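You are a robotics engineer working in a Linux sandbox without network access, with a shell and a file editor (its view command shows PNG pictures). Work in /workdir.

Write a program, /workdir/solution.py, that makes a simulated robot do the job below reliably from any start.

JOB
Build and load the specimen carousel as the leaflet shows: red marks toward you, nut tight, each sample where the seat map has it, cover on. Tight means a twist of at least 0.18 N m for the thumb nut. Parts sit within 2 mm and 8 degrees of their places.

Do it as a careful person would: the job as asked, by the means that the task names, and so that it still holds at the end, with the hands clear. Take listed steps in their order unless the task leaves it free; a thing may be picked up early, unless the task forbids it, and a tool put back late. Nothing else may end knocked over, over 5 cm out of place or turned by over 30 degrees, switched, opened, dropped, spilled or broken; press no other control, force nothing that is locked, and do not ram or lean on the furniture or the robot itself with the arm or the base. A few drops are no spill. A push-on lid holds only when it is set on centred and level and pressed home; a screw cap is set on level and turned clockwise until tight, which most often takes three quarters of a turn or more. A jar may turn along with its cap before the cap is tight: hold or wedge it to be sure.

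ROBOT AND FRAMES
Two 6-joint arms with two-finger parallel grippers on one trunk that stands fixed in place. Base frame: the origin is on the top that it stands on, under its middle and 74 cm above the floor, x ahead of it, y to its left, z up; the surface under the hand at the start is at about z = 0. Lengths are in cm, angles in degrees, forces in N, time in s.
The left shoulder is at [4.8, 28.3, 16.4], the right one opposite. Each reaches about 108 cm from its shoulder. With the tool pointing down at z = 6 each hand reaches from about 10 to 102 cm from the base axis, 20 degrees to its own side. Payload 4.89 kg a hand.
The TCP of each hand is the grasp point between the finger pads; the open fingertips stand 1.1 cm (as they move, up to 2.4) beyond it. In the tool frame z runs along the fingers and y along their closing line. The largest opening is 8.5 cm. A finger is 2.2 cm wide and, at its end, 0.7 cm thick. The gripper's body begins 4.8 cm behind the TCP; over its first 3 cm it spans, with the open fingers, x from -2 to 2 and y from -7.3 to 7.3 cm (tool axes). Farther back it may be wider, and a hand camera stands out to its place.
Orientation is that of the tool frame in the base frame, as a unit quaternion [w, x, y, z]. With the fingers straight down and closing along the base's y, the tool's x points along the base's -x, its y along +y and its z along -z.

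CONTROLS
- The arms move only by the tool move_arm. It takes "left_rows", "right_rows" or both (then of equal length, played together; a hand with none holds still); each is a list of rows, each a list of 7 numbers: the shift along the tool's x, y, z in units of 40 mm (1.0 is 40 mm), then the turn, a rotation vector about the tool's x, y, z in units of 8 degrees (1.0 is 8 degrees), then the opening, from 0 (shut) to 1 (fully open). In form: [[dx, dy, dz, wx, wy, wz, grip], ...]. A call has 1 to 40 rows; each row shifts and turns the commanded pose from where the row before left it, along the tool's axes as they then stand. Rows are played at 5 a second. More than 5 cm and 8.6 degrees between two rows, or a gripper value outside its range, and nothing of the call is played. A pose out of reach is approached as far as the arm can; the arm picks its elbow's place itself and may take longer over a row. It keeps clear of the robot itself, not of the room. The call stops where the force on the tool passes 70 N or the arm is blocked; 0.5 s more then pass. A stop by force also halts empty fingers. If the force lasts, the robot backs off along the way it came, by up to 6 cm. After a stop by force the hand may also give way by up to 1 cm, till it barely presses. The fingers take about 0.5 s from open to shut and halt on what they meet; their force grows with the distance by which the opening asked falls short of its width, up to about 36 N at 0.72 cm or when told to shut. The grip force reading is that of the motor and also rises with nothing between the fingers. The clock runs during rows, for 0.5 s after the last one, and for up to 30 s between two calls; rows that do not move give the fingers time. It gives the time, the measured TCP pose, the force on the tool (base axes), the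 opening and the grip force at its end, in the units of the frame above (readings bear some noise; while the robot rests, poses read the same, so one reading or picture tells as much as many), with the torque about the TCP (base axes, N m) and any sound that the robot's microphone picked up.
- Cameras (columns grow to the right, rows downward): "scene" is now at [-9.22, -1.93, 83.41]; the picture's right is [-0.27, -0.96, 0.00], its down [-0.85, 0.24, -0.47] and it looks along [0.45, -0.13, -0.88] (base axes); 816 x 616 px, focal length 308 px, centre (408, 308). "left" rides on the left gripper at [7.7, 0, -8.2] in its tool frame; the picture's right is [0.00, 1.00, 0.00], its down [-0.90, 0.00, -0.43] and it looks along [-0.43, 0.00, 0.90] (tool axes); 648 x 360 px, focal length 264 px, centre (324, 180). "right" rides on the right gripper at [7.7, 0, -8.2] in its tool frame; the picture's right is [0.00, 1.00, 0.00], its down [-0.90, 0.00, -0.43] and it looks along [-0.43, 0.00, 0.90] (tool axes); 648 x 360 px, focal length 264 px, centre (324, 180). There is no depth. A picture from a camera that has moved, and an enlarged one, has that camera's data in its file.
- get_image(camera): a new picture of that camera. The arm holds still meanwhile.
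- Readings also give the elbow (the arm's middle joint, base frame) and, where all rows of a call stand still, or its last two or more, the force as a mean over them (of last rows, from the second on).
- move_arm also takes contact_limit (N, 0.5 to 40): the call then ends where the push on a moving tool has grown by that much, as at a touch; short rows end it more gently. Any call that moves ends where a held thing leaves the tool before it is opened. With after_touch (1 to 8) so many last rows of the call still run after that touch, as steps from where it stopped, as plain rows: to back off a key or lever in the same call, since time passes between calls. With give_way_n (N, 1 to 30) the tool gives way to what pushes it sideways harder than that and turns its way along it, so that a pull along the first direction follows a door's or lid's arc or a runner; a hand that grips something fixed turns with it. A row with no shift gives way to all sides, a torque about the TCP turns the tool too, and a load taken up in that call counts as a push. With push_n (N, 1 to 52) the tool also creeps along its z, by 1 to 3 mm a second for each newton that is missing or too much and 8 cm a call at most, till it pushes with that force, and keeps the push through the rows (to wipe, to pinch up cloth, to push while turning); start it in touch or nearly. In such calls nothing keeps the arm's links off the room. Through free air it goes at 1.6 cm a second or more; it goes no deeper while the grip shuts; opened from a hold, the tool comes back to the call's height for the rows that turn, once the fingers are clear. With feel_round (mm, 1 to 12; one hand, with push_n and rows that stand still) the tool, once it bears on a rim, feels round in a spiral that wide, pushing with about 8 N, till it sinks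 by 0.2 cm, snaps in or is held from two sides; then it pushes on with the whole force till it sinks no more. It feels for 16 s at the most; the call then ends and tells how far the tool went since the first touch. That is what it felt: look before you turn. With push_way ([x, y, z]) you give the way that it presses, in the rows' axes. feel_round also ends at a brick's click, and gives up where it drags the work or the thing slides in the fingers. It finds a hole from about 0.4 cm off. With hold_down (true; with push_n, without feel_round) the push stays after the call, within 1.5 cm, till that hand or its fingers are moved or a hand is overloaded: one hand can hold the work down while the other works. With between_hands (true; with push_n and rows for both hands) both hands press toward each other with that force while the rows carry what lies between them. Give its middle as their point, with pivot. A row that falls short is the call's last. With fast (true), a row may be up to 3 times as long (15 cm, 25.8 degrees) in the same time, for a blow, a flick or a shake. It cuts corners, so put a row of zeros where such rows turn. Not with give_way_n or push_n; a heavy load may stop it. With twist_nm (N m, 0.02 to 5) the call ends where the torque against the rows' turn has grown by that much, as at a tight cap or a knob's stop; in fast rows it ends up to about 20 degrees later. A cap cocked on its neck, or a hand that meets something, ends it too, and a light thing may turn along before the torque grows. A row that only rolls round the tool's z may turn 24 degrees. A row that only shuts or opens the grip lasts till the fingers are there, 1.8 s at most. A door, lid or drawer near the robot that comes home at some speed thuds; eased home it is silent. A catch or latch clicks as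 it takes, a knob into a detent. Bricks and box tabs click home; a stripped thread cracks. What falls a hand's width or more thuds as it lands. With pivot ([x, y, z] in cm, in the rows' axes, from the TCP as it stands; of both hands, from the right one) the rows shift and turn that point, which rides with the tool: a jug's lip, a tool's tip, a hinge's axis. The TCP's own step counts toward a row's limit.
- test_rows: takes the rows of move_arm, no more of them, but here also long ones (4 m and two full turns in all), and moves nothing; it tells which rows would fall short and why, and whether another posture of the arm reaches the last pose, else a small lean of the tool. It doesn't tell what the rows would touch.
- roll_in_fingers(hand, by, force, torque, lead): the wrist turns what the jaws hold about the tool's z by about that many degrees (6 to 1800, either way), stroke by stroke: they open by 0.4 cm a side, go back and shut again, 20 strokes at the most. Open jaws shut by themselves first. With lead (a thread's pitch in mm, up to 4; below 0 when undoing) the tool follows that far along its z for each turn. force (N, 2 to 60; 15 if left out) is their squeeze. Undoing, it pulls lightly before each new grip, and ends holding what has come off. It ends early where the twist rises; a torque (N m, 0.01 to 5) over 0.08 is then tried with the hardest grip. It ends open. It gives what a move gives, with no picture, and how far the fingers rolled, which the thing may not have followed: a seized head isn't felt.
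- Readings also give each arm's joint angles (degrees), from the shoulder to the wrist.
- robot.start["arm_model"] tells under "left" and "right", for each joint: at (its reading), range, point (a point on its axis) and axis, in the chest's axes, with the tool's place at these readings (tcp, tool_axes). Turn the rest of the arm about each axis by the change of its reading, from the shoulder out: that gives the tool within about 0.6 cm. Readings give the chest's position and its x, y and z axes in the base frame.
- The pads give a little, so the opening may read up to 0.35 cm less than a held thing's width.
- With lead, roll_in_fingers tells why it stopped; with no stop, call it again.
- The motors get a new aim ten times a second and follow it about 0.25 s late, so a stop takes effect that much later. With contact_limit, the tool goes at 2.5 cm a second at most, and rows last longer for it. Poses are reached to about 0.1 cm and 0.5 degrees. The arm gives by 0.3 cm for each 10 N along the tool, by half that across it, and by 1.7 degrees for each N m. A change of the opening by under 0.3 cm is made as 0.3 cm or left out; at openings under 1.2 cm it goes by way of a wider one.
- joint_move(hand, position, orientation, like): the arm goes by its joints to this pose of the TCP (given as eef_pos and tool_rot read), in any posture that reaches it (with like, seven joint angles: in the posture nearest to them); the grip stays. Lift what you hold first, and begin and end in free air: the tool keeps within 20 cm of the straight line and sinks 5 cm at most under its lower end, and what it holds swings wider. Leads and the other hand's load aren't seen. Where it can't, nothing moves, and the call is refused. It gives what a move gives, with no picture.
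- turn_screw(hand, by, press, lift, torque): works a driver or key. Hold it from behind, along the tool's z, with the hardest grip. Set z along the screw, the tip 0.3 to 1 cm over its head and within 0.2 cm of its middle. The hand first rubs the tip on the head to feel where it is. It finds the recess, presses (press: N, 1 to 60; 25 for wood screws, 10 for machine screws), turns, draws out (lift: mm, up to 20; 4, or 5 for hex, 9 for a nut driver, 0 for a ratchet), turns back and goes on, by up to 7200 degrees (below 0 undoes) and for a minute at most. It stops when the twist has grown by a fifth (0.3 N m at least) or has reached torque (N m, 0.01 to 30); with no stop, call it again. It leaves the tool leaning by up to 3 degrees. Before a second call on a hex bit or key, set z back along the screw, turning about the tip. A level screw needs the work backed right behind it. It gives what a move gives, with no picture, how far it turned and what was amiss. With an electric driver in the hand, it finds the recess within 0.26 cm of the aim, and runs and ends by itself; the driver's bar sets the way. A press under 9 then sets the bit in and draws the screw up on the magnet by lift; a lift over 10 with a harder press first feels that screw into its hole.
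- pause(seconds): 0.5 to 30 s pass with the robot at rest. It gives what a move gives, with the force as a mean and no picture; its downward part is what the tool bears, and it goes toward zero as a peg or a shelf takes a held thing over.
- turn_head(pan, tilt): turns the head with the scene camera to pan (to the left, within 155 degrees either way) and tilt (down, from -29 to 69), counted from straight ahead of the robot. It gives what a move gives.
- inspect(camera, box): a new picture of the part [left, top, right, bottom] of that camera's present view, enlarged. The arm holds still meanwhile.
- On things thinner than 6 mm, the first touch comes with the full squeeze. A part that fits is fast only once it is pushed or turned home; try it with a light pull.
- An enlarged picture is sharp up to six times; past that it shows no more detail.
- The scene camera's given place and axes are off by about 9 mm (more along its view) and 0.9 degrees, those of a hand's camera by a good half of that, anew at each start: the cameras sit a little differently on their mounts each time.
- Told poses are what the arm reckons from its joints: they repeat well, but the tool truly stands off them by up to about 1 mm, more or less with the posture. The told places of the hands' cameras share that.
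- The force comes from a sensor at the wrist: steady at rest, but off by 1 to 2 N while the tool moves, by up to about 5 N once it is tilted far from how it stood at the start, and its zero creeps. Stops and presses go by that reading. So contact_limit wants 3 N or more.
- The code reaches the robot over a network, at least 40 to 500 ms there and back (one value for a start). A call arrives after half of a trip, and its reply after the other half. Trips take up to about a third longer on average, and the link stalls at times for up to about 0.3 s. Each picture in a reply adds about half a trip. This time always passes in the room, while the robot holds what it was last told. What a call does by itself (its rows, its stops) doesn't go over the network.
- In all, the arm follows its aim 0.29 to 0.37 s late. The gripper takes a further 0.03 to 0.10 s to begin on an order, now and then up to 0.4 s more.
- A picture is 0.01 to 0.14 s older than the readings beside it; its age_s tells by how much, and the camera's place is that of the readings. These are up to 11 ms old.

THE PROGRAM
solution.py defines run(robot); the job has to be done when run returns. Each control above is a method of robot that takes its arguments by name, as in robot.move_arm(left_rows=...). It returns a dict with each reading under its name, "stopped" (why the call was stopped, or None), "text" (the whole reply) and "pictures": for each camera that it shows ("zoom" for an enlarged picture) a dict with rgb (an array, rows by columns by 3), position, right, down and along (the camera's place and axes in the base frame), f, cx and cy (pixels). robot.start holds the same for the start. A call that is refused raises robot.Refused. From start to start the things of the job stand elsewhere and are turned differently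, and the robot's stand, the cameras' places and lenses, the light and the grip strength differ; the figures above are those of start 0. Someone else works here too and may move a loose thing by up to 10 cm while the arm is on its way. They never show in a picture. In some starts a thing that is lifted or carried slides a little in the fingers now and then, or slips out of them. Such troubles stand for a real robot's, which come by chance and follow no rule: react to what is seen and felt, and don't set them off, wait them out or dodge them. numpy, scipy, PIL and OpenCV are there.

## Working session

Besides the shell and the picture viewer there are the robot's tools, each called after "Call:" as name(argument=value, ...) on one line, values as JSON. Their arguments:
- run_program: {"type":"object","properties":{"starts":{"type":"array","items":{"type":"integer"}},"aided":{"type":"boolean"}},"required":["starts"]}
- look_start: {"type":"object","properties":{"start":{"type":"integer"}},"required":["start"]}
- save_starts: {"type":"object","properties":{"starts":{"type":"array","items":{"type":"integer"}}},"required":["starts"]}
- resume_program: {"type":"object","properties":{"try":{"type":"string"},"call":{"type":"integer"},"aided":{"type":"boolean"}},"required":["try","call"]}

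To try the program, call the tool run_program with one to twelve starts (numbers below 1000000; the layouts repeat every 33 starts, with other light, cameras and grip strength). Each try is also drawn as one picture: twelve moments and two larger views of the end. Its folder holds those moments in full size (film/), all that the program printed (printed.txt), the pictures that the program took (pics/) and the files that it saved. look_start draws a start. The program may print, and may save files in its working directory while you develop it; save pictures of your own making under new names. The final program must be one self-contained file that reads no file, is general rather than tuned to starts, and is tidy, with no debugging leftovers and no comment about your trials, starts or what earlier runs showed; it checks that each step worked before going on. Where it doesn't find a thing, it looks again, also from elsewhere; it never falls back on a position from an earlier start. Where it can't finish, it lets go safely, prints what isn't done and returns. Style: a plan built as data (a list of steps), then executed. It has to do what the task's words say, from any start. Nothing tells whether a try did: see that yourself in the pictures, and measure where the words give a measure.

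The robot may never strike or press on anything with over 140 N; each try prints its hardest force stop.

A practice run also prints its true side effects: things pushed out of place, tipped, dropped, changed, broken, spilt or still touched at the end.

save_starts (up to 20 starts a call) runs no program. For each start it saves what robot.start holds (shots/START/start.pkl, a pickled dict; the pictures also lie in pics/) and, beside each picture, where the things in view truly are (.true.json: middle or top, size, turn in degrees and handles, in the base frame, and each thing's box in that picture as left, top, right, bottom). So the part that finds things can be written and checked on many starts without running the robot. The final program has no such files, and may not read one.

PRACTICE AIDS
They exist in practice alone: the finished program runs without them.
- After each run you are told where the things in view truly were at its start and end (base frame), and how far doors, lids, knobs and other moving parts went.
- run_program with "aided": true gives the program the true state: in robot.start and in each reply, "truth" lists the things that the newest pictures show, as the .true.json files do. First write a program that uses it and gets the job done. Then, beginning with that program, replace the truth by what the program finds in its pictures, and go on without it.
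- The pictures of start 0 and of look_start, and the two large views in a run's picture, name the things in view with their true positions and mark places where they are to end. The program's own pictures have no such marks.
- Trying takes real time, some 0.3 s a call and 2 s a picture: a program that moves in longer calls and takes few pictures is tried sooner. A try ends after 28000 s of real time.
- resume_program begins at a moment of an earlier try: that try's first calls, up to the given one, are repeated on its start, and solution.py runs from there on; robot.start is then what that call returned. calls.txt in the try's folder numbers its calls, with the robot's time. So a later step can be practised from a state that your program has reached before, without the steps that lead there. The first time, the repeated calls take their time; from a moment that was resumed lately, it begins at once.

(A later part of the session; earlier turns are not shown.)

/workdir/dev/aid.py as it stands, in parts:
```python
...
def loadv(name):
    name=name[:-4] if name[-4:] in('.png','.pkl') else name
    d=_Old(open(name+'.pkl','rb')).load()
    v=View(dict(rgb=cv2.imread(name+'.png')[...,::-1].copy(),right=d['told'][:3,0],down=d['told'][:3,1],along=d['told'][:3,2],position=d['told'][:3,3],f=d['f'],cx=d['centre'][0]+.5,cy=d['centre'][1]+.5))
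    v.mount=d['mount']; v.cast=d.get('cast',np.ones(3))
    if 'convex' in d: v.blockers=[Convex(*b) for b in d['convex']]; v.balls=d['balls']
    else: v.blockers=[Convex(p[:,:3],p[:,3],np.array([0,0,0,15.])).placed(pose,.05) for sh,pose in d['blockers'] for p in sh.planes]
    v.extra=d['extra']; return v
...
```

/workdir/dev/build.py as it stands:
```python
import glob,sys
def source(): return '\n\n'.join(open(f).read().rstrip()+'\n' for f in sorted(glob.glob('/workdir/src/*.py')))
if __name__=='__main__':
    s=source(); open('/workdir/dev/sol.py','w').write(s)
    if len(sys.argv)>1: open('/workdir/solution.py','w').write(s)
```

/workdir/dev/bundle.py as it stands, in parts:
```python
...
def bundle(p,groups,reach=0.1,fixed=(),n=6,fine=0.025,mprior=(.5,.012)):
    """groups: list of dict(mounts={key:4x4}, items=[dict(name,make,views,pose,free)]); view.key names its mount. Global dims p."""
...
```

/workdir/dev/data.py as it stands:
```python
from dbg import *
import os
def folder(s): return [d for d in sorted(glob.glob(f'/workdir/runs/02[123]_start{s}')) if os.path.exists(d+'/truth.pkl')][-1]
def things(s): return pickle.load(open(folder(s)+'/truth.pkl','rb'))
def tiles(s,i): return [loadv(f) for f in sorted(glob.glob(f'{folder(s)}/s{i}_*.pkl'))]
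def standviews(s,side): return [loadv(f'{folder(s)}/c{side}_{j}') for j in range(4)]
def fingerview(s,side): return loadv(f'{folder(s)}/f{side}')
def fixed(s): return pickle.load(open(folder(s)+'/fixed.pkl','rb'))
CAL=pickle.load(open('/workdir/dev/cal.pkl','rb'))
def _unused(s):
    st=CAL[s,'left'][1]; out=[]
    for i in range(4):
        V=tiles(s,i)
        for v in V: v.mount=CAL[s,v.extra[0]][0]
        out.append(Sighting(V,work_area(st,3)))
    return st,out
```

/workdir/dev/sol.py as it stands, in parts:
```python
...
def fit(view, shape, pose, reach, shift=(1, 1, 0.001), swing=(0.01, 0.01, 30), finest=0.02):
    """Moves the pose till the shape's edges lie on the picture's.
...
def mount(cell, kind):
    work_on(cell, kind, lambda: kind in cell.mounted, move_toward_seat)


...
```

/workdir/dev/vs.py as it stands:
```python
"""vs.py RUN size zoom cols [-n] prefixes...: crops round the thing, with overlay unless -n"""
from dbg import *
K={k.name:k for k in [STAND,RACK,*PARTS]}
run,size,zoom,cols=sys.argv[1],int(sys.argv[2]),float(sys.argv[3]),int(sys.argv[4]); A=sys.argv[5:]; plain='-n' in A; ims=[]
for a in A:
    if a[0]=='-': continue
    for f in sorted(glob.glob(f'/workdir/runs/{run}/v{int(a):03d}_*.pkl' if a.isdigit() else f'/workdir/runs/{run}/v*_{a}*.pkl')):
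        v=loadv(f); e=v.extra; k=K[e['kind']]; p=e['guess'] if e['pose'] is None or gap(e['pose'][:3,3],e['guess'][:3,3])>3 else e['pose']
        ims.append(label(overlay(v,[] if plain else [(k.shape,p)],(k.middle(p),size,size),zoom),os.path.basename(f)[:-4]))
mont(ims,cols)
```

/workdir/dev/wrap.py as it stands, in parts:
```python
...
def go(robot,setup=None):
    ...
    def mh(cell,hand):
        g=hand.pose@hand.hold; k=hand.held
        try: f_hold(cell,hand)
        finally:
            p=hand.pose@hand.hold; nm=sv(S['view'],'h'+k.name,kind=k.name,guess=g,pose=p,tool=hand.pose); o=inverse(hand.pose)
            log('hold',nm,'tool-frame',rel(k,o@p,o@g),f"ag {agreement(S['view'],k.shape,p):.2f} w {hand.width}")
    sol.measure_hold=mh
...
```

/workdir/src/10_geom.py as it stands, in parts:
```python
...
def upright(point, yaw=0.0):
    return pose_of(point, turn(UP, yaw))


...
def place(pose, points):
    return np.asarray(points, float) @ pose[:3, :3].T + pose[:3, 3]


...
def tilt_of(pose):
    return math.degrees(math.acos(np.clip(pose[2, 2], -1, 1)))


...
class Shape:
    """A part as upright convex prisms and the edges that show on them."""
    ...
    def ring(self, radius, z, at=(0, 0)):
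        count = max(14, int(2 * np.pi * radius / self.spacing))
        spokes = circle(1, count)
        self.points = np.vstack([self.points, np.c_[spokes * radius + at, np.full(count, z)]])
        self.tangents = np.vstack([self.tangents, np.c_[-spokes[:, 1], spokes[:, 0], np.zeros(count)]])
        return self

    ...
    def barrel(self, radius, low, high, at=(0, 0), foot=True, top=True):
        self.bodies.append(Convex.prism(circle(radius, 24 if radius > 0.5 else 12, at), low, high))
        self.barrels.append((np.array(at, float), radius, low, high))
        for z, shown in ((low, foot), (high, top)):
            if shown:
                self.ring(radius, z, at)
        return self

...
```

```bash
cd /workdir; grep -v "## Done" runs/029_start9/log.txt | sed -n '/screw\|thumb/,$p' | sed 's/tool-frame //; s/  */ /g' | cut -c1-130 | tail -n +6 | head -120
```

```text
[511] STOP left the twist at the wrist rose to the torque asked for w 3.88
[512] measure v044_mthumbnut d [-0.11 0.01 0.04] r [0.3 0.4 0. ] ag 0.73
[512] MOVE beam current cup left [ 10.5 -14. 1.1] tilt 110 pitch 77 cost 0.0 -> [ 10. -15. 0.]
[522] examine v045_ebeamcurrent d [-0.06 0.14 -0.26] r [-8. -0. -0.] ag 0.62 tilt 102 beam:0.7 grap:0.8
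[544] lower 0.00 xy [0.01 0.01] F [ 0.9 -0.1 1.2]
[548] MOVE beam current cup left [ 10.5 -14. 0.9] tilt 43 pitch 0 cost 0.8 -> turret
[555] examine v046_ebeamcurrent d [ 0.03 0.07 -0.01] r [-1.3 -0.1 0. ] ag 0.87 tilt 42 beam:0.7 grap:2.0
[569] hold v047_hbeamcurrent d [-0. 0.02 0.27] r [ 2.3 -3.5 0. ] ag 0.91 w 1.68
[569] measure v048_mturret d [-0.05 0.11 -0.05] r [ 0. -0. 0.1] ag 0.76
[577] lower 0.08 xy [0. 0.02] F [1. 0.5 1.6]
[580] measure v049_mbeamcurrent d [-0.04 -0. 0.03] r [ 2.2 -0.1 0. ] ag 0.77
[580] MOVE garnet right [27.6 39.9 1. ] tilt 0 pitch 0 cost 0.0 -> turret
[600] examine v050_egarnet d [0.04 0.06 0. ] r [-0. -0. -0.1] ag 0.89 tilt 0 garn:0.3 alum:3.8
[615] hold v051_hgarnet d [ 0.07 0.04 -0.08] r [ 1.2 -0.2 0. ] ag 0.89 w 1.88
[615] measure v052_mturret d [0.01 0.12 0.01] r [-0. 0. -0.5] ag 0.78
[621] lower -0.11 xy [-0.03 -0.01] F [-2. -1.4 8.3]
[626] measure v053_mgarnet d [-0.04 -0. 0.09] r [1.4 0.1 0.2] ag 0.83
[626] MOVE alumina right [38.8 -9.4 1. ] tilt 0 pitch 0 cost 0.0 -> turret
[631] examine v054_ealumina d [0.06 0.05 0. ] r [-0. 0. -0.] ag 0.88 tilt 0 alum:0.2 beam:1.6
[645] hold v055_halumina d [ 0.04 0.05 -0.06] r [-1. -0.6 -0. ] ag 0.87 w 1.88
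[645] measure v056_mturret d [-0.1 0.1 0.02] r [ 0. -0. 0.1] ag 0.77
[651] lower -0.14 xy [0.01 0.01] F [0.2 0. 0.6]
[654] measure v057_malumina d [-0.01 0.02 0.05] r [-0.1 0.2 0. ] ag 0.79
[654] MOVE malachite right [7. 3.3 1. ] tilt 0 pitch -33 cost 2.5 -> rack
[660] examine v058_emalachite d [-0.08 0.08 0. ] r [0. 0. 0.8] ag 0.94 tilt 0 mala:1.1 alum:5.5
[674] hold v059_hmalachite d [ 0.07 -0.02 -0.07] r [-0.4 0.8 -0.6] ag 0.91 w 1.88
[674] measure v060_mrack d [0.1 0.09 0.09] r [ 0. -0. -0.2] ag 0.90
[680] lower -0.17 xy [-0.01 0.03] F [ 0. -0.8 2.5]
[683] measure v061_mmalachite d [ 0.05 0.13 -0. ] r [-0.3 -0.2 1.3] ag 0.95
[683] MOVE malachite right [24.2 12.5 1.9] tilt 0 pitch 0 cost 0.5 -> turret
[688] examine v062_emalachite d [-0.01 0.15 -0.05] r [-0. 0. 2.] ag 0.91 tilt 0 mala:0.6 alum:6.3
[701] hold v063_hmalachite d [ 0.05 0.06 -0.04] r [2. 0.4 0.1] ag 0.84 w 1.88
[701] measure v064_mturret d [-0.09 0.08 0.04] r [ 0. -0. -0.2] ag 0.81
[708] lower -0.00 xy [-0.01 0.02] F [-1.6 -1.5 8.7]
[712] measure v065_mmalachite d [ 0.03 -0.01 -0.09] r [ 0. 1.7 -1.9] ag 0.81
[712] MOVE sulphur right [35.2 31.1 1. ] tilt 0 pitch 0 cost 0.0 -> turret
[718] examine v066_esulphur d [0.02 0.13 0. ] r [ 0. -0. 0.2] ag 0.93 tilt 0 sulp:0.3 alum:5.0
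[732] hold v067_hsulphur d [ 0.07 0.01 -0.01] r [-1.2 2.3 0.4] ag 0.92 w 1.88
[732] measure v068_mturret d [-0.08 0.03 0. ] r [ 0. -0. -0.4] ag 0.80
[739] lower -0.10 xy [-0.05 0.01] F [-1.7 -0.6 6. ]
[743] measure v069_msulphur d [-0.01 0.03 0.05] r [-0.1 1. 0.7] ag 0.82
[743] MOVE graphite right [12.2 -4. 1. ] tilt 0 pitch 0 cost 0.0 -> turret
[748] examine v070_egraphite d [-0. 0.14 0. ] r [ 0. -0. -0.] ag 0.88 tilt 0 grap:0.4 alum:1.8
[764] hold v071_hgraphite d [ 0.05 -0.02 -0.07] r [-0.5 0.6 0. ] ag 0.88 w 1.88
[764] measure v072_mturret d [-0.03 0.12 0.08] r [ 0. 0. -0.2] ag 0.73
[771] lower -0.18 xy [ 0.05 -0.01] F [-1.4 -0.7 7.4]
[775] measure v073_mgraphite d [ 0. -0.03 -0.03] r [-0.3 0.7 -0. ] ag 0.83
[775] ## no way to grip the rhodonite; trying again
[775] explore ['rhodonite'] [24.2 8. 1.8]
[780] found [('rhodonite', [24.2, 8.0, 1.9], 0)]
[780] MOVE rhodonite right [24.2 8. 1.9] tilt 0 pitch 0 cost 0.5 -> turret
[813] examine v085_erhodonite d [-0.03 0.07 0. ] r [-0. -0. -0.5] ag 0.92 tilt 0 rhod:0.3 carn:3.3
[827] hold v086_hrhodonite d [-0.02 -0.04 0.12] r [ 0.5 0.6 -0.7] ag 0.89 w 1.88
[827] measure v087_mturret d [-0.04 -0.01 0.02] r [ 0. 0. -0.2] ag 0.74
[833] lower -0.11 xy [-0.02 0.09] F [-1.7 -1.2 8.7]
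[838] measure v088_mrhodonite d [0.02 0.02 0.02] r [ 0.3 -0. 0.5] ag 0.83
[838] ## no way to grip the azurite; trying again
[842] explore ['azurite'] [28.7 8. 1.8]
[845] found [('azurite', [28.8, 8.0, 1.9], 0)]
[845] MOVE azurite right [28.8 8. 1.9] tilt 0 pitch 0 cost 0.5 -> turret
[883] examine v103_eazurite d [-0.02 0.03 0. ] r [ 0. 0. -1.] ag 0.85 tilt 0 azur:0.4 fluo:5.5
[900] hold v104_hazurite d [ 0.03 0.06 -0.04] r [0.6 0.6 1.1] ag 0.88 w 1.88
[900] measure v105_mturret d [-0.06 0.11 0.05] r [-0. 0. -0.5] ag 0.67
[906] lower -0.00 xy [0. 0.04] F [-1.4 1.3 8.7]
[911] measure v106_mazurite d [ 0.05 -0. -0.02] r [-0.1 0.6 0.5] ag 0.81
[911] MOVE carnelian right [11.8 21.6 1. ] tilt 0 pitch 0 cost 0.0 -> turret
[921] examine v107_ecarnelian d [-0.08 0.09 0. ] r [ 0. -0. 0.1] ag 0.94 tilt 0 carn:0.6 rhod:3.0
[934] hold v108_hcarnelian d [0.01 0.01 0.04] r [ 2.1 -0.4 -0.3] ag 0.89 w 1.85
[934] measure v109_mturret d [-0.06 0.08 0.08] r [-0. 0. -0.4] ag 0.79
[941] lower -0.16 xy [ 0.06 -0.02] F [-0.6 -0.2 2.9]
[944] measure v110_mcarnelian d [ 0.03 0.04 -0.09] r [ 1.7 -0.6 0.3] ag 0.81
[944] MOVE fluorite right [33.3 23.2 1. ] tilt 0 pitch 0 cost 0.0 -> turret
[948] examine v111_efluorite d [0.12 0.2 0. ] r [-0. -0. 0.] ag 0.89 tilt 0 fluo:0.5 alum:4.4
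[964] hold v112_hfluorite d [ 0.05 0.01 -0. ] r [ 2.1 0.6 -0.2] ag 0.84 w 1.88
[964] measure v113_mturret d [-0.05 0.01 0.06] r [-0. -0. -0.6] ag 0.75
[970] lower -0.17 xy [0.01 0.03] F [-0.9 0.1 4.9]
[974] measure v114_mfluorite d [-0.01 0.02 -0.01] r [ 0.8 -0.1 0.8] ag 0.82
[978] measure v115_mturret d [-0.08 0.04 0.04] r [ 0. -0. 1.1] ag 0.74
[978] measure v116_mbeamcurrent d [0.06 0.05 0.02] r [ 2. -0.5 0. ] ag 0.79
[978] measure v117_mgarnet d [-0.1 -0.06 0.05] r [-0.8 1.8 -1.6] ag 0.77
[978] measure v118_malumina d [-0.04 -0.05 0.01] r [-0. 0. 0.] ag 0.78
[978] measure v119_mmalachite d [-0.02 -0.1 -0.07] r [-0.5 1.7 -5.8] ag 0.83
[978] measure v120_msulphur d [-0.02 -0.13 0.02] r [ 0.1 0.3 -1. ] ag 0.85
[978] measure v121_mgraphite d [-0.03 -0.31 -0.02] r [-1.2 -0.5 -0. ] ag 0.79
[978] measure v122_mrhodonite d [ 0.11 -0.13 0.02] r [ 0.3 0.2 -1.9] ag 0.85
[978] measure v123_mazurite d [ 0.14 -0.2 0.02] r [-1.3 -0. -0.2] ag 0.81
[978] measure v124_mcarnelian d [ 0.14 -0.08 0.01] r [ 0.6 0.4 -1.9] ag 0.85
[978] measure v125_mfluorite d [ 0.07 0.03 -0.02] r [ 1.9 0.1 -0.6] ag 0.82
[978] MOVE carnelian right [24.2 -0.4 7.3] tilt 1 pitch 0 cost 0.5 -> rack
[988] examine v126_ecarnelian d [ 0.09 0.08 -0.08] r [-0.6 -0.4 -1. ] ag 0.81 tilt 0 carn:0.6 rhod:2.7
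[997] ## the fingers shut to 1.5 cm on the carnelian; trying again
[1001] explore ['carnelian'] [24.3 -0.3 7.2]
[1254] found [('carnelian', [50.3, -6.0, 1.0], 32)]
[1254] MOVE azurite right [26.9 -0.5 7.3] tilt 1 pitch 0 cost 0.8 -> rack
[1278] examine v213_eazurite d [ 0.15 0.09 -0.07] r [ 1.3 0.1 -1.1] ag 0.82 tilt 0 azur:0.3 fluo:6.3
[1284] ## the fingers met something on their way to the azurite; trying again
[1284] explore ['azurite'] [27. -0.4 7.2]
[1746] found [('azurite', [51.3, 3.3, 1.0], 107)]
[1746] MOVE rhodonite left [29. -2.1 7.3] tilt 0 pitch 0 cost 0.8 -> rack
[1759] examine v346_erhodonite d [ 0.06 -0.01 -0.05] r [-0.3 -0.3 -0.1] ag 0.80 tilt 0 rhod:0.4 carn:3.5
[1766] ## the fingers met something on their way to the rhodonite; trying again
[1769] explore ['rhodonite'] [29.1 -2.1 7.2]
[1772] found [('rhodonite', [51.3, 3.3, 1.0], 107)]
[1772] MOVE graphite left [29.8 -4.6 7.3] tilt 1 pitch 0 cost 0.8 -> turret
[1804] examine v359_egraphite d [ 0.09 0.02 -0.06] r [1.2 0.5 0. ] ag 0.83 tilt 0 grap:1.1 beam:2.8
[1810] ## the fingers met something on their way to the graphite; trying again
[1813] explore ['graphite'] [29.8 -4.6 7.2]
[1828] found [('graphite', [29.7, -4.6, 7.2], 0)]
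[1828] MOVE graphite left [29.7 -4.6 7.2] tilt 0 pitch 0 cost 0.5 -> turret
[1857] examine v373_egraphite d [ 0.05 0.02 -0. ] r [-0. -0. 0.] ag 0.79 tilt 0 grap:0.1 alum:2.1
[1864] ## the fingers met something on their way to the graphite; trying again
[1866] explore ['graphite'] [29.8 -4.6 7.2]
[2129] found [('graphite', [51.3, 3.3, 1.0], 107)]
[2129] ## no way to grip the graphite; trying again
[2129] explore ['graphite'] [51.3 3.3 1. ]
[2250] found [('graphite', [29.9, -4.6, 7.2], 0)]
[2250] MOVE graphite left [29.9 -4.6 7.2] tilt 0 pitch 0 cost 0.5 -> turret
[2294] examine v487_egraphite d [-0.09 -0. -0. ] r [-0. 0. -0.] ag 0.83 tilt 0 grap:0.4 beam:2.5
[2302] ## the fingers shut to 1.5 cm on the graphite; trying again
[2307] ## Stopped: the graphite can't be brought to its place. Not done: check the seats; put the cover on; take the hands clear
```

```bash
cd /workdir; grep -v "## Done" runs/029_start3/log.txt | sed 's/tool-frame //; s/  */ /g' | cut -c1-150 | sed -n '/MOVE sleeve/,$p' | head -40
```

```text
[210] MOVE sleeve left [93.4 12.7 0.6] tilt 0 pitch -33 cost 2.4 -> [84. 20. 0.]
[219] examine v030_esleeve d [-0.04 -0.05 0. ] r [-0. 0. 0.] ag 0.76 tilt 0 slee:0.4 sulp:6.7
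[237] lower 0.00 xy [ 0.03 -0.01] F [1.9 0.9 0.1]
[240] MOVE sleeve left [83.5 20. 0.6] tilt 0 pitch 0 cost 0.0 -> shuttle
[244] examine v031_esleeve d [ 0.03 -0.05 -0. ] r [0.1 0.3 0. ] ag 0.82 tilt 0 slee:0.4 sulp:5.4
[261] hold v032_hsleeve d [ 0.11 0. -0.12] r [0.1 0.1 0. ] ag 0.87 w 2.12
[261] measure v033_mshuttle d [0.06 0.01 0.03] r [-0. 0. -0.] ag 0.83
[269] lower 0.11 xy [0.01 0.01] F [-3. 2.1 7.4]
[275] measure v034_msleeve d [ 0.1 -0.03 0.01] r [-0.2 1.4 0. ] ag 0.82
[275] MOVE turret left [81.7 36.3 1.1] tilt 0 pitch 0 cost 0.0 -> shuttle
[280] examine v035_eturret d [-0.02 0.02 -0. ] r [ 0. -0. -0.1] ag 0.76 tilt 0 
[294] hold v036_hturret d [-0.03 0.03 0.09] r [-0.1 -0. 2.2] ag 0.74 w 2.35
[294] measure v037_mshuttle d [0.04 0.08 0.05] r [-0. -0. -0.5] ag 0.93
[304] lower -0.05 xy [0.05 0. ] F [-1. 0.5 3.6]
[310] measure v038_mturret d [ 0.04 -0.01 -0.05] r [-0. -0.1 0.1] ag 0.76
[310] MOVE thumb nut left [61.8 17. 0.6] tilt 0 pitch 0 cost 0.0 -> turret
[315] examine v039_ethumbnut d [ 0.05 -0.02 0. ] r [ 0. -0. 0.] ag 0.67 tilt 0 thum:0.7 grap:2.4
[329] hold v040_hthumbnut d [ 0.22 0.09 -0.16] r [-0.7 1.3 -0. ] ag 0.87 w 2.61
[329] measure v041_mturret d [ 0.03 -0.01 -0.02] r [-0. -0. 0.1] ag 0.76
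[336] lower 0.88 xy [0.09 0.01] F [0.8 0.3 0.8]
[344] STOP left stopped in row 2 (left hand): it sank and bears again, or is held from two sides; the commanded pose is now the measured one w 2.49
[344] PRESS 15 {'feel_round': 4} [ 0.38 0.16 -0.59] [1.3 1.3 0.5]
[366] STOP left the grip shut on nothing w 0.75
[394] STOP left it turns too hard, or the strokes slip, at about 0.10 N m w 1.36
[422] STOP left it turns too hard, or the strokes slip, at about 0.12 N m w 1.39
[448] STOP left it turns too hard, or the strokes slip, at about 0.13 N m w 1.39
[476] STOP left it turns too hard, or the strokes slip, at about 0.13 N m w 1.39
[504] STOP left it turns too hard, or the strokes slip, at about 0.10 N m w 1.36
[504] ## the thumb nut doesn't come tight; trying again
[507] MOVE thumb nut left [75. 4.8 9.1] tilt 0 pitch 0 cost 0.0 -> turret
[511] examine v042_ethumbnut GONE mala:2.5 rhod:2.5
[511] explore ['thumb nut'] [75. 4.8 9.1]
[542] found [('thumb nut', [70.6, 1.9, 7.5], 0)]
[542] MOVE thumb nut left [70.6 1.9 7.5] tilt 0 pitch 0 cost 0.0 -> turret
[571] examine v061_ethumbnut d [-0.1 -0.01 -0. ] r [-0. 0. -0.] ag 0.79 tilt 0 thum:0.0 grap:3.2
[585] hold v062_hthumbnut d [-0.01 0.05 0.07] r [0.1 0.3 0. ] ag 0.75 w 2.61
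[585] measure v063_mturret d [-0.01 -0.15 -0.02] r [0. 0. 0.2] ag 0.79
[592] lower -0.02 xy [-0.05 0. ] F [-0.9 1.1 5.6]
[899] ## the thumb nut doesn't come tight; trying again
[902] MOVE thumb nut left [74.4 4.4 8.7] tilt 0 pitch 0 cost 0.0 -> turret
```

```bash
cd /workdir/dev
python3 vs.py 029_start3 400 1.5 3 39 40 61 62 -n; cp /tmp/m0.png /tmp/m1.png; python3 vs.py 029_start3 400 1.5 3 39 40;  cp /tmp/m0.png /tmp/m2.png; python3 -c "
import cv2,numpy as np
a=cv2.imread('/tmp/m1.png');b=cv2.imread('/tmp/m2.png'); a[400:,400:]=b[:,:800]; cv2.imwrite('/tmp/m0.png',np.uint8(255*(a/255)**0.6))"
```

```text
(no output)
```

View /tmp/m0.png

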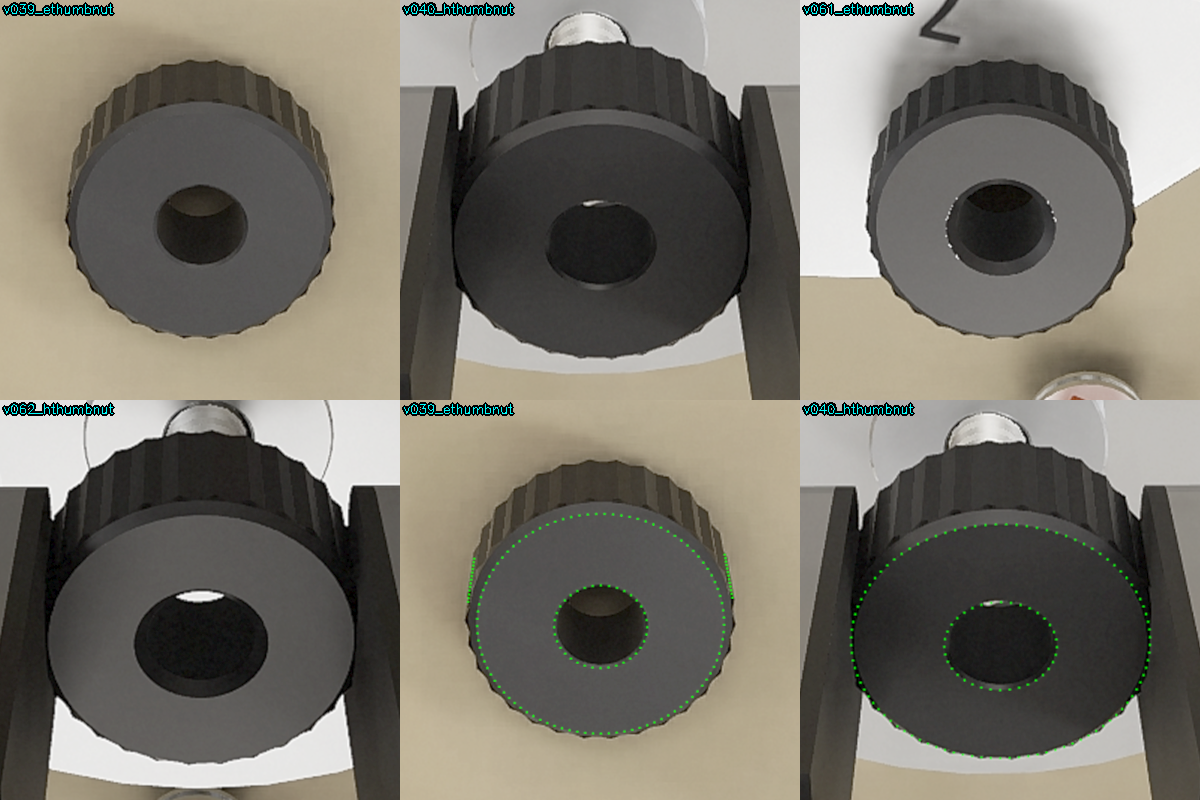

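```bash
cd /workdir/dev; export OMP_NUM_THREADS=1; cat > m6.py <<'E'
from bundle import *
def sleeve(p): return Shape(.06).barrel(p['r'],p['foot'],1.2-p['ch']).ring(p['top'],1.2).ring(p['hole'],1.2)
def nut(p): return Shape(.06).barrel(1.33,0,1.1,foot=False,top=False).ring(p['top'],1.2).ring(p['hole'],1.2)
def nut2(p):
    s=nut(p); s.barrels=[]; return s
def items(tag,make,level,skip=()):
    G=[]
    for f in sorted(glob.glob(f'/workdir/runs/02[6-9]_start*/v*_[ehm]{tag}*.pkl')):
        v=loadv(f); e=v.extra; v.key=0; t=os.path.basename(f)[5]
        if e['pose'] is None or any(s in f for s in skip): continue
        z=e['guess'][2,3] if t!='e' else e['pose'][2,3]
        if t=='e' and z>.1: continue
        p=e['pose']; s=place(p,UP*1.2)-v.eye; top=v.eye+s*(z+1.2-v.eye[2])/s[2]
        G.append(dict(mounts={0:v.mount.copy()},items=[dict(name=f[14:-4],make=make,views=[v],pose=upright(top-1.2*UP),free=[1,1,1e-7,1e-7,1e-7,1e-7])]))
    return G
for t in 'ehm':
    G=[g for g in items('sleeve',sleeve,0) if f'_{t}sl' in g['items'][0]['name']]; print(t,len(G),end=' ')
    bundle(dict(r=1.1,foot=.05,ch=.05,top=1.05,hole=.51),G,.05,n=6,fine=.02,mprior=(1e-7,1e-7))
for g in items('thumb',nut2,0,['028_start9/v042']):
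    print(g['items'][0]['name'],end=' '); bundle(dict(top=1.24,hole=.47),[g],.08,n=8,fine=.02,mprior=(1e-7,1e-7))
E
python3 m6.py
```

```text
e 6 r=1.100 foot=0.008 ch=0.048 top=1.075 hole=0.516
h 17 r=1.101 foot=0.024 ch=0.038 top=1.072 hole=0.515
m 17 r=1.097 foot=0.017 ch=0.043 top=1.071 hole=0.516
028_start9/v041_ethumbnut top=1.220 hole=0.462
028_start9/v044_mthumbnut top=1.224 hole=0.460
029_start3/v039_ethumbnut top=1.236 hole=0.469
029_start3/v040_hthumbnut top=1.215 hole=0.464
029_start3/v062_hthumbnut top=1.212 hole=0.533
029_start9/v041_ethumbnut top=1.223 hole=0.464
029_start9/v042_hthumbnut top=1.223 hole=0.464
029_start9/v044_mthumbnut top=1.229 hole=0.459
```

```bash
cd /workdir/dev; export OMP_NUM_THREADS=1; cat > m7.py <<'E'
from dbg import *
def nut(r,zf,top,rt=None):
    s=Shape(.08).barrel(r,zf,1.1,top=False,foot=zf>0).ring(1.222,1.2).ring(.463,1.2)
    return s.ring(top,1.1) if top else s
def sl(): return Shape(.08).barrel(1.1,.02,1.16).ring(1.07,1.2).ring(.515,1.2)
def sl2(): return Shape(.08).barrel(1.1,.02,1.17,top=False).ring(1.075,1.2).ring(.515,1.2)
def test(tag,shapes,runs):
    V=[(f,loadv(f)) for f in sorted(glob.glob(f'/workdir/runs/{runs}_start*/v*_[ehm]{tag}*.pkl'))]; V=[(f,v) for f,v in V if v.extra['pose'] is not None and '3/v06' not in f][:12]
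    print(' '*16,'  '.join(f'{os.path.basename(f)[2:6]:>9}' for f,v in V))
    for nm,sh in shapes.items():
        o=[]
        for f,v in V:
            g=v.extra['guess'] if '_e' not in f else v.extra['pose']; p=fit(v,sh,upright(v.extra['pose'][:3,3]),.15,(1,1,1),(10,10,10)); p=fit(v,sh,p,.06,(1,1,1),(10,10,10))
            o.append(f'{p[2,3]-g[2,3]:5.2f}/{tilt_of(p):.1f}')
        print(f'{nm:16}','  '.join(o))
test('thumb',{str(a):nut(*a) for a in [(1.33,0,0),(1.31,.1,0),(1.33,.1,0),(1.35,.1,0),(1.33,.1,1.33),(1.33,.1,1.36),(1.33,.06,1.3)]},'02[6-9]')
test('sleeve',dict(a=sl(),b=sl2()),'02[89]')
E
python3 m7.py
```

```text
                      41_e       42_h       44_m       39_e       40_h       41_e       42_h       44_m
(1.33, 0, 0)      0.06/0.7  -0.35/1.7  -0.01/0.6   0.19/1.0   0.13/1.4   0.06/0.6  -0.00/0.4   0.04/0.4
(1.31, 0.1, 0)    0.25/0.4  -0.30/1.6   0.16/0.4   0.38/0.5  -0.01/0.4   0.31/0.4   0.02/0.3   0.21/0.5
(1.33, 0.1, 0)    0.07/0.5  -0.37/1.6  -0.01/0.7   0.20/0.8  -0.06/0.3   0.03/0.0  -0.02/0.6   0.03/0.6
(1.35, 0.1, 0)   -0.06/1.6  -0.43/1.8  -0.12/1.9   0.06/2.1  -0.10/0.8  -0.06/1.5  -0.07/1.3  -0.11/1.8
(1.33, 0.1, 1.33) -0.03/0.4  -0.39/1.4  -0.05/0.2   0.06/0.2  -0.07/0.2   0.02/0.3  -0.03/0.3  -0.06/0.1
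(1.33, 0.1, 1.36) -0.02/0.4  -0.37/1.6  -0.05/0.3   0.03/1.2  -0.07/0.2   0.02/0.3  -0.02/0.6   0.00/0.5
(1.33, 0.06, 1.3)  0.02/0.7  -0.41/1.7  -0.04/0.8   0.14/0.9  -0.08/0.6   0.04/0.6  -0.06/1.0  -0.01/0.8
                      33_e       34_h       36_m       30_e       31_e       32_h       34_m       33_e       34_h       36_m
a                 0.04/0.2  -0.00/0.3  -0.00/0.1  -0.02/2.3  -0.00/0.2  -0.01/0.1   0.01/0.2   0.08/0.4   0.07/0.3  -0.02/0.2
b                 0.15/2.2  -0.02/0.2  -0.01/0.2  -0.09/2.0  -0.03/0.4  -0.03/0.4   0.01/0.2   0.04/0.4   0.06/0.4  -0.01/0.1
```

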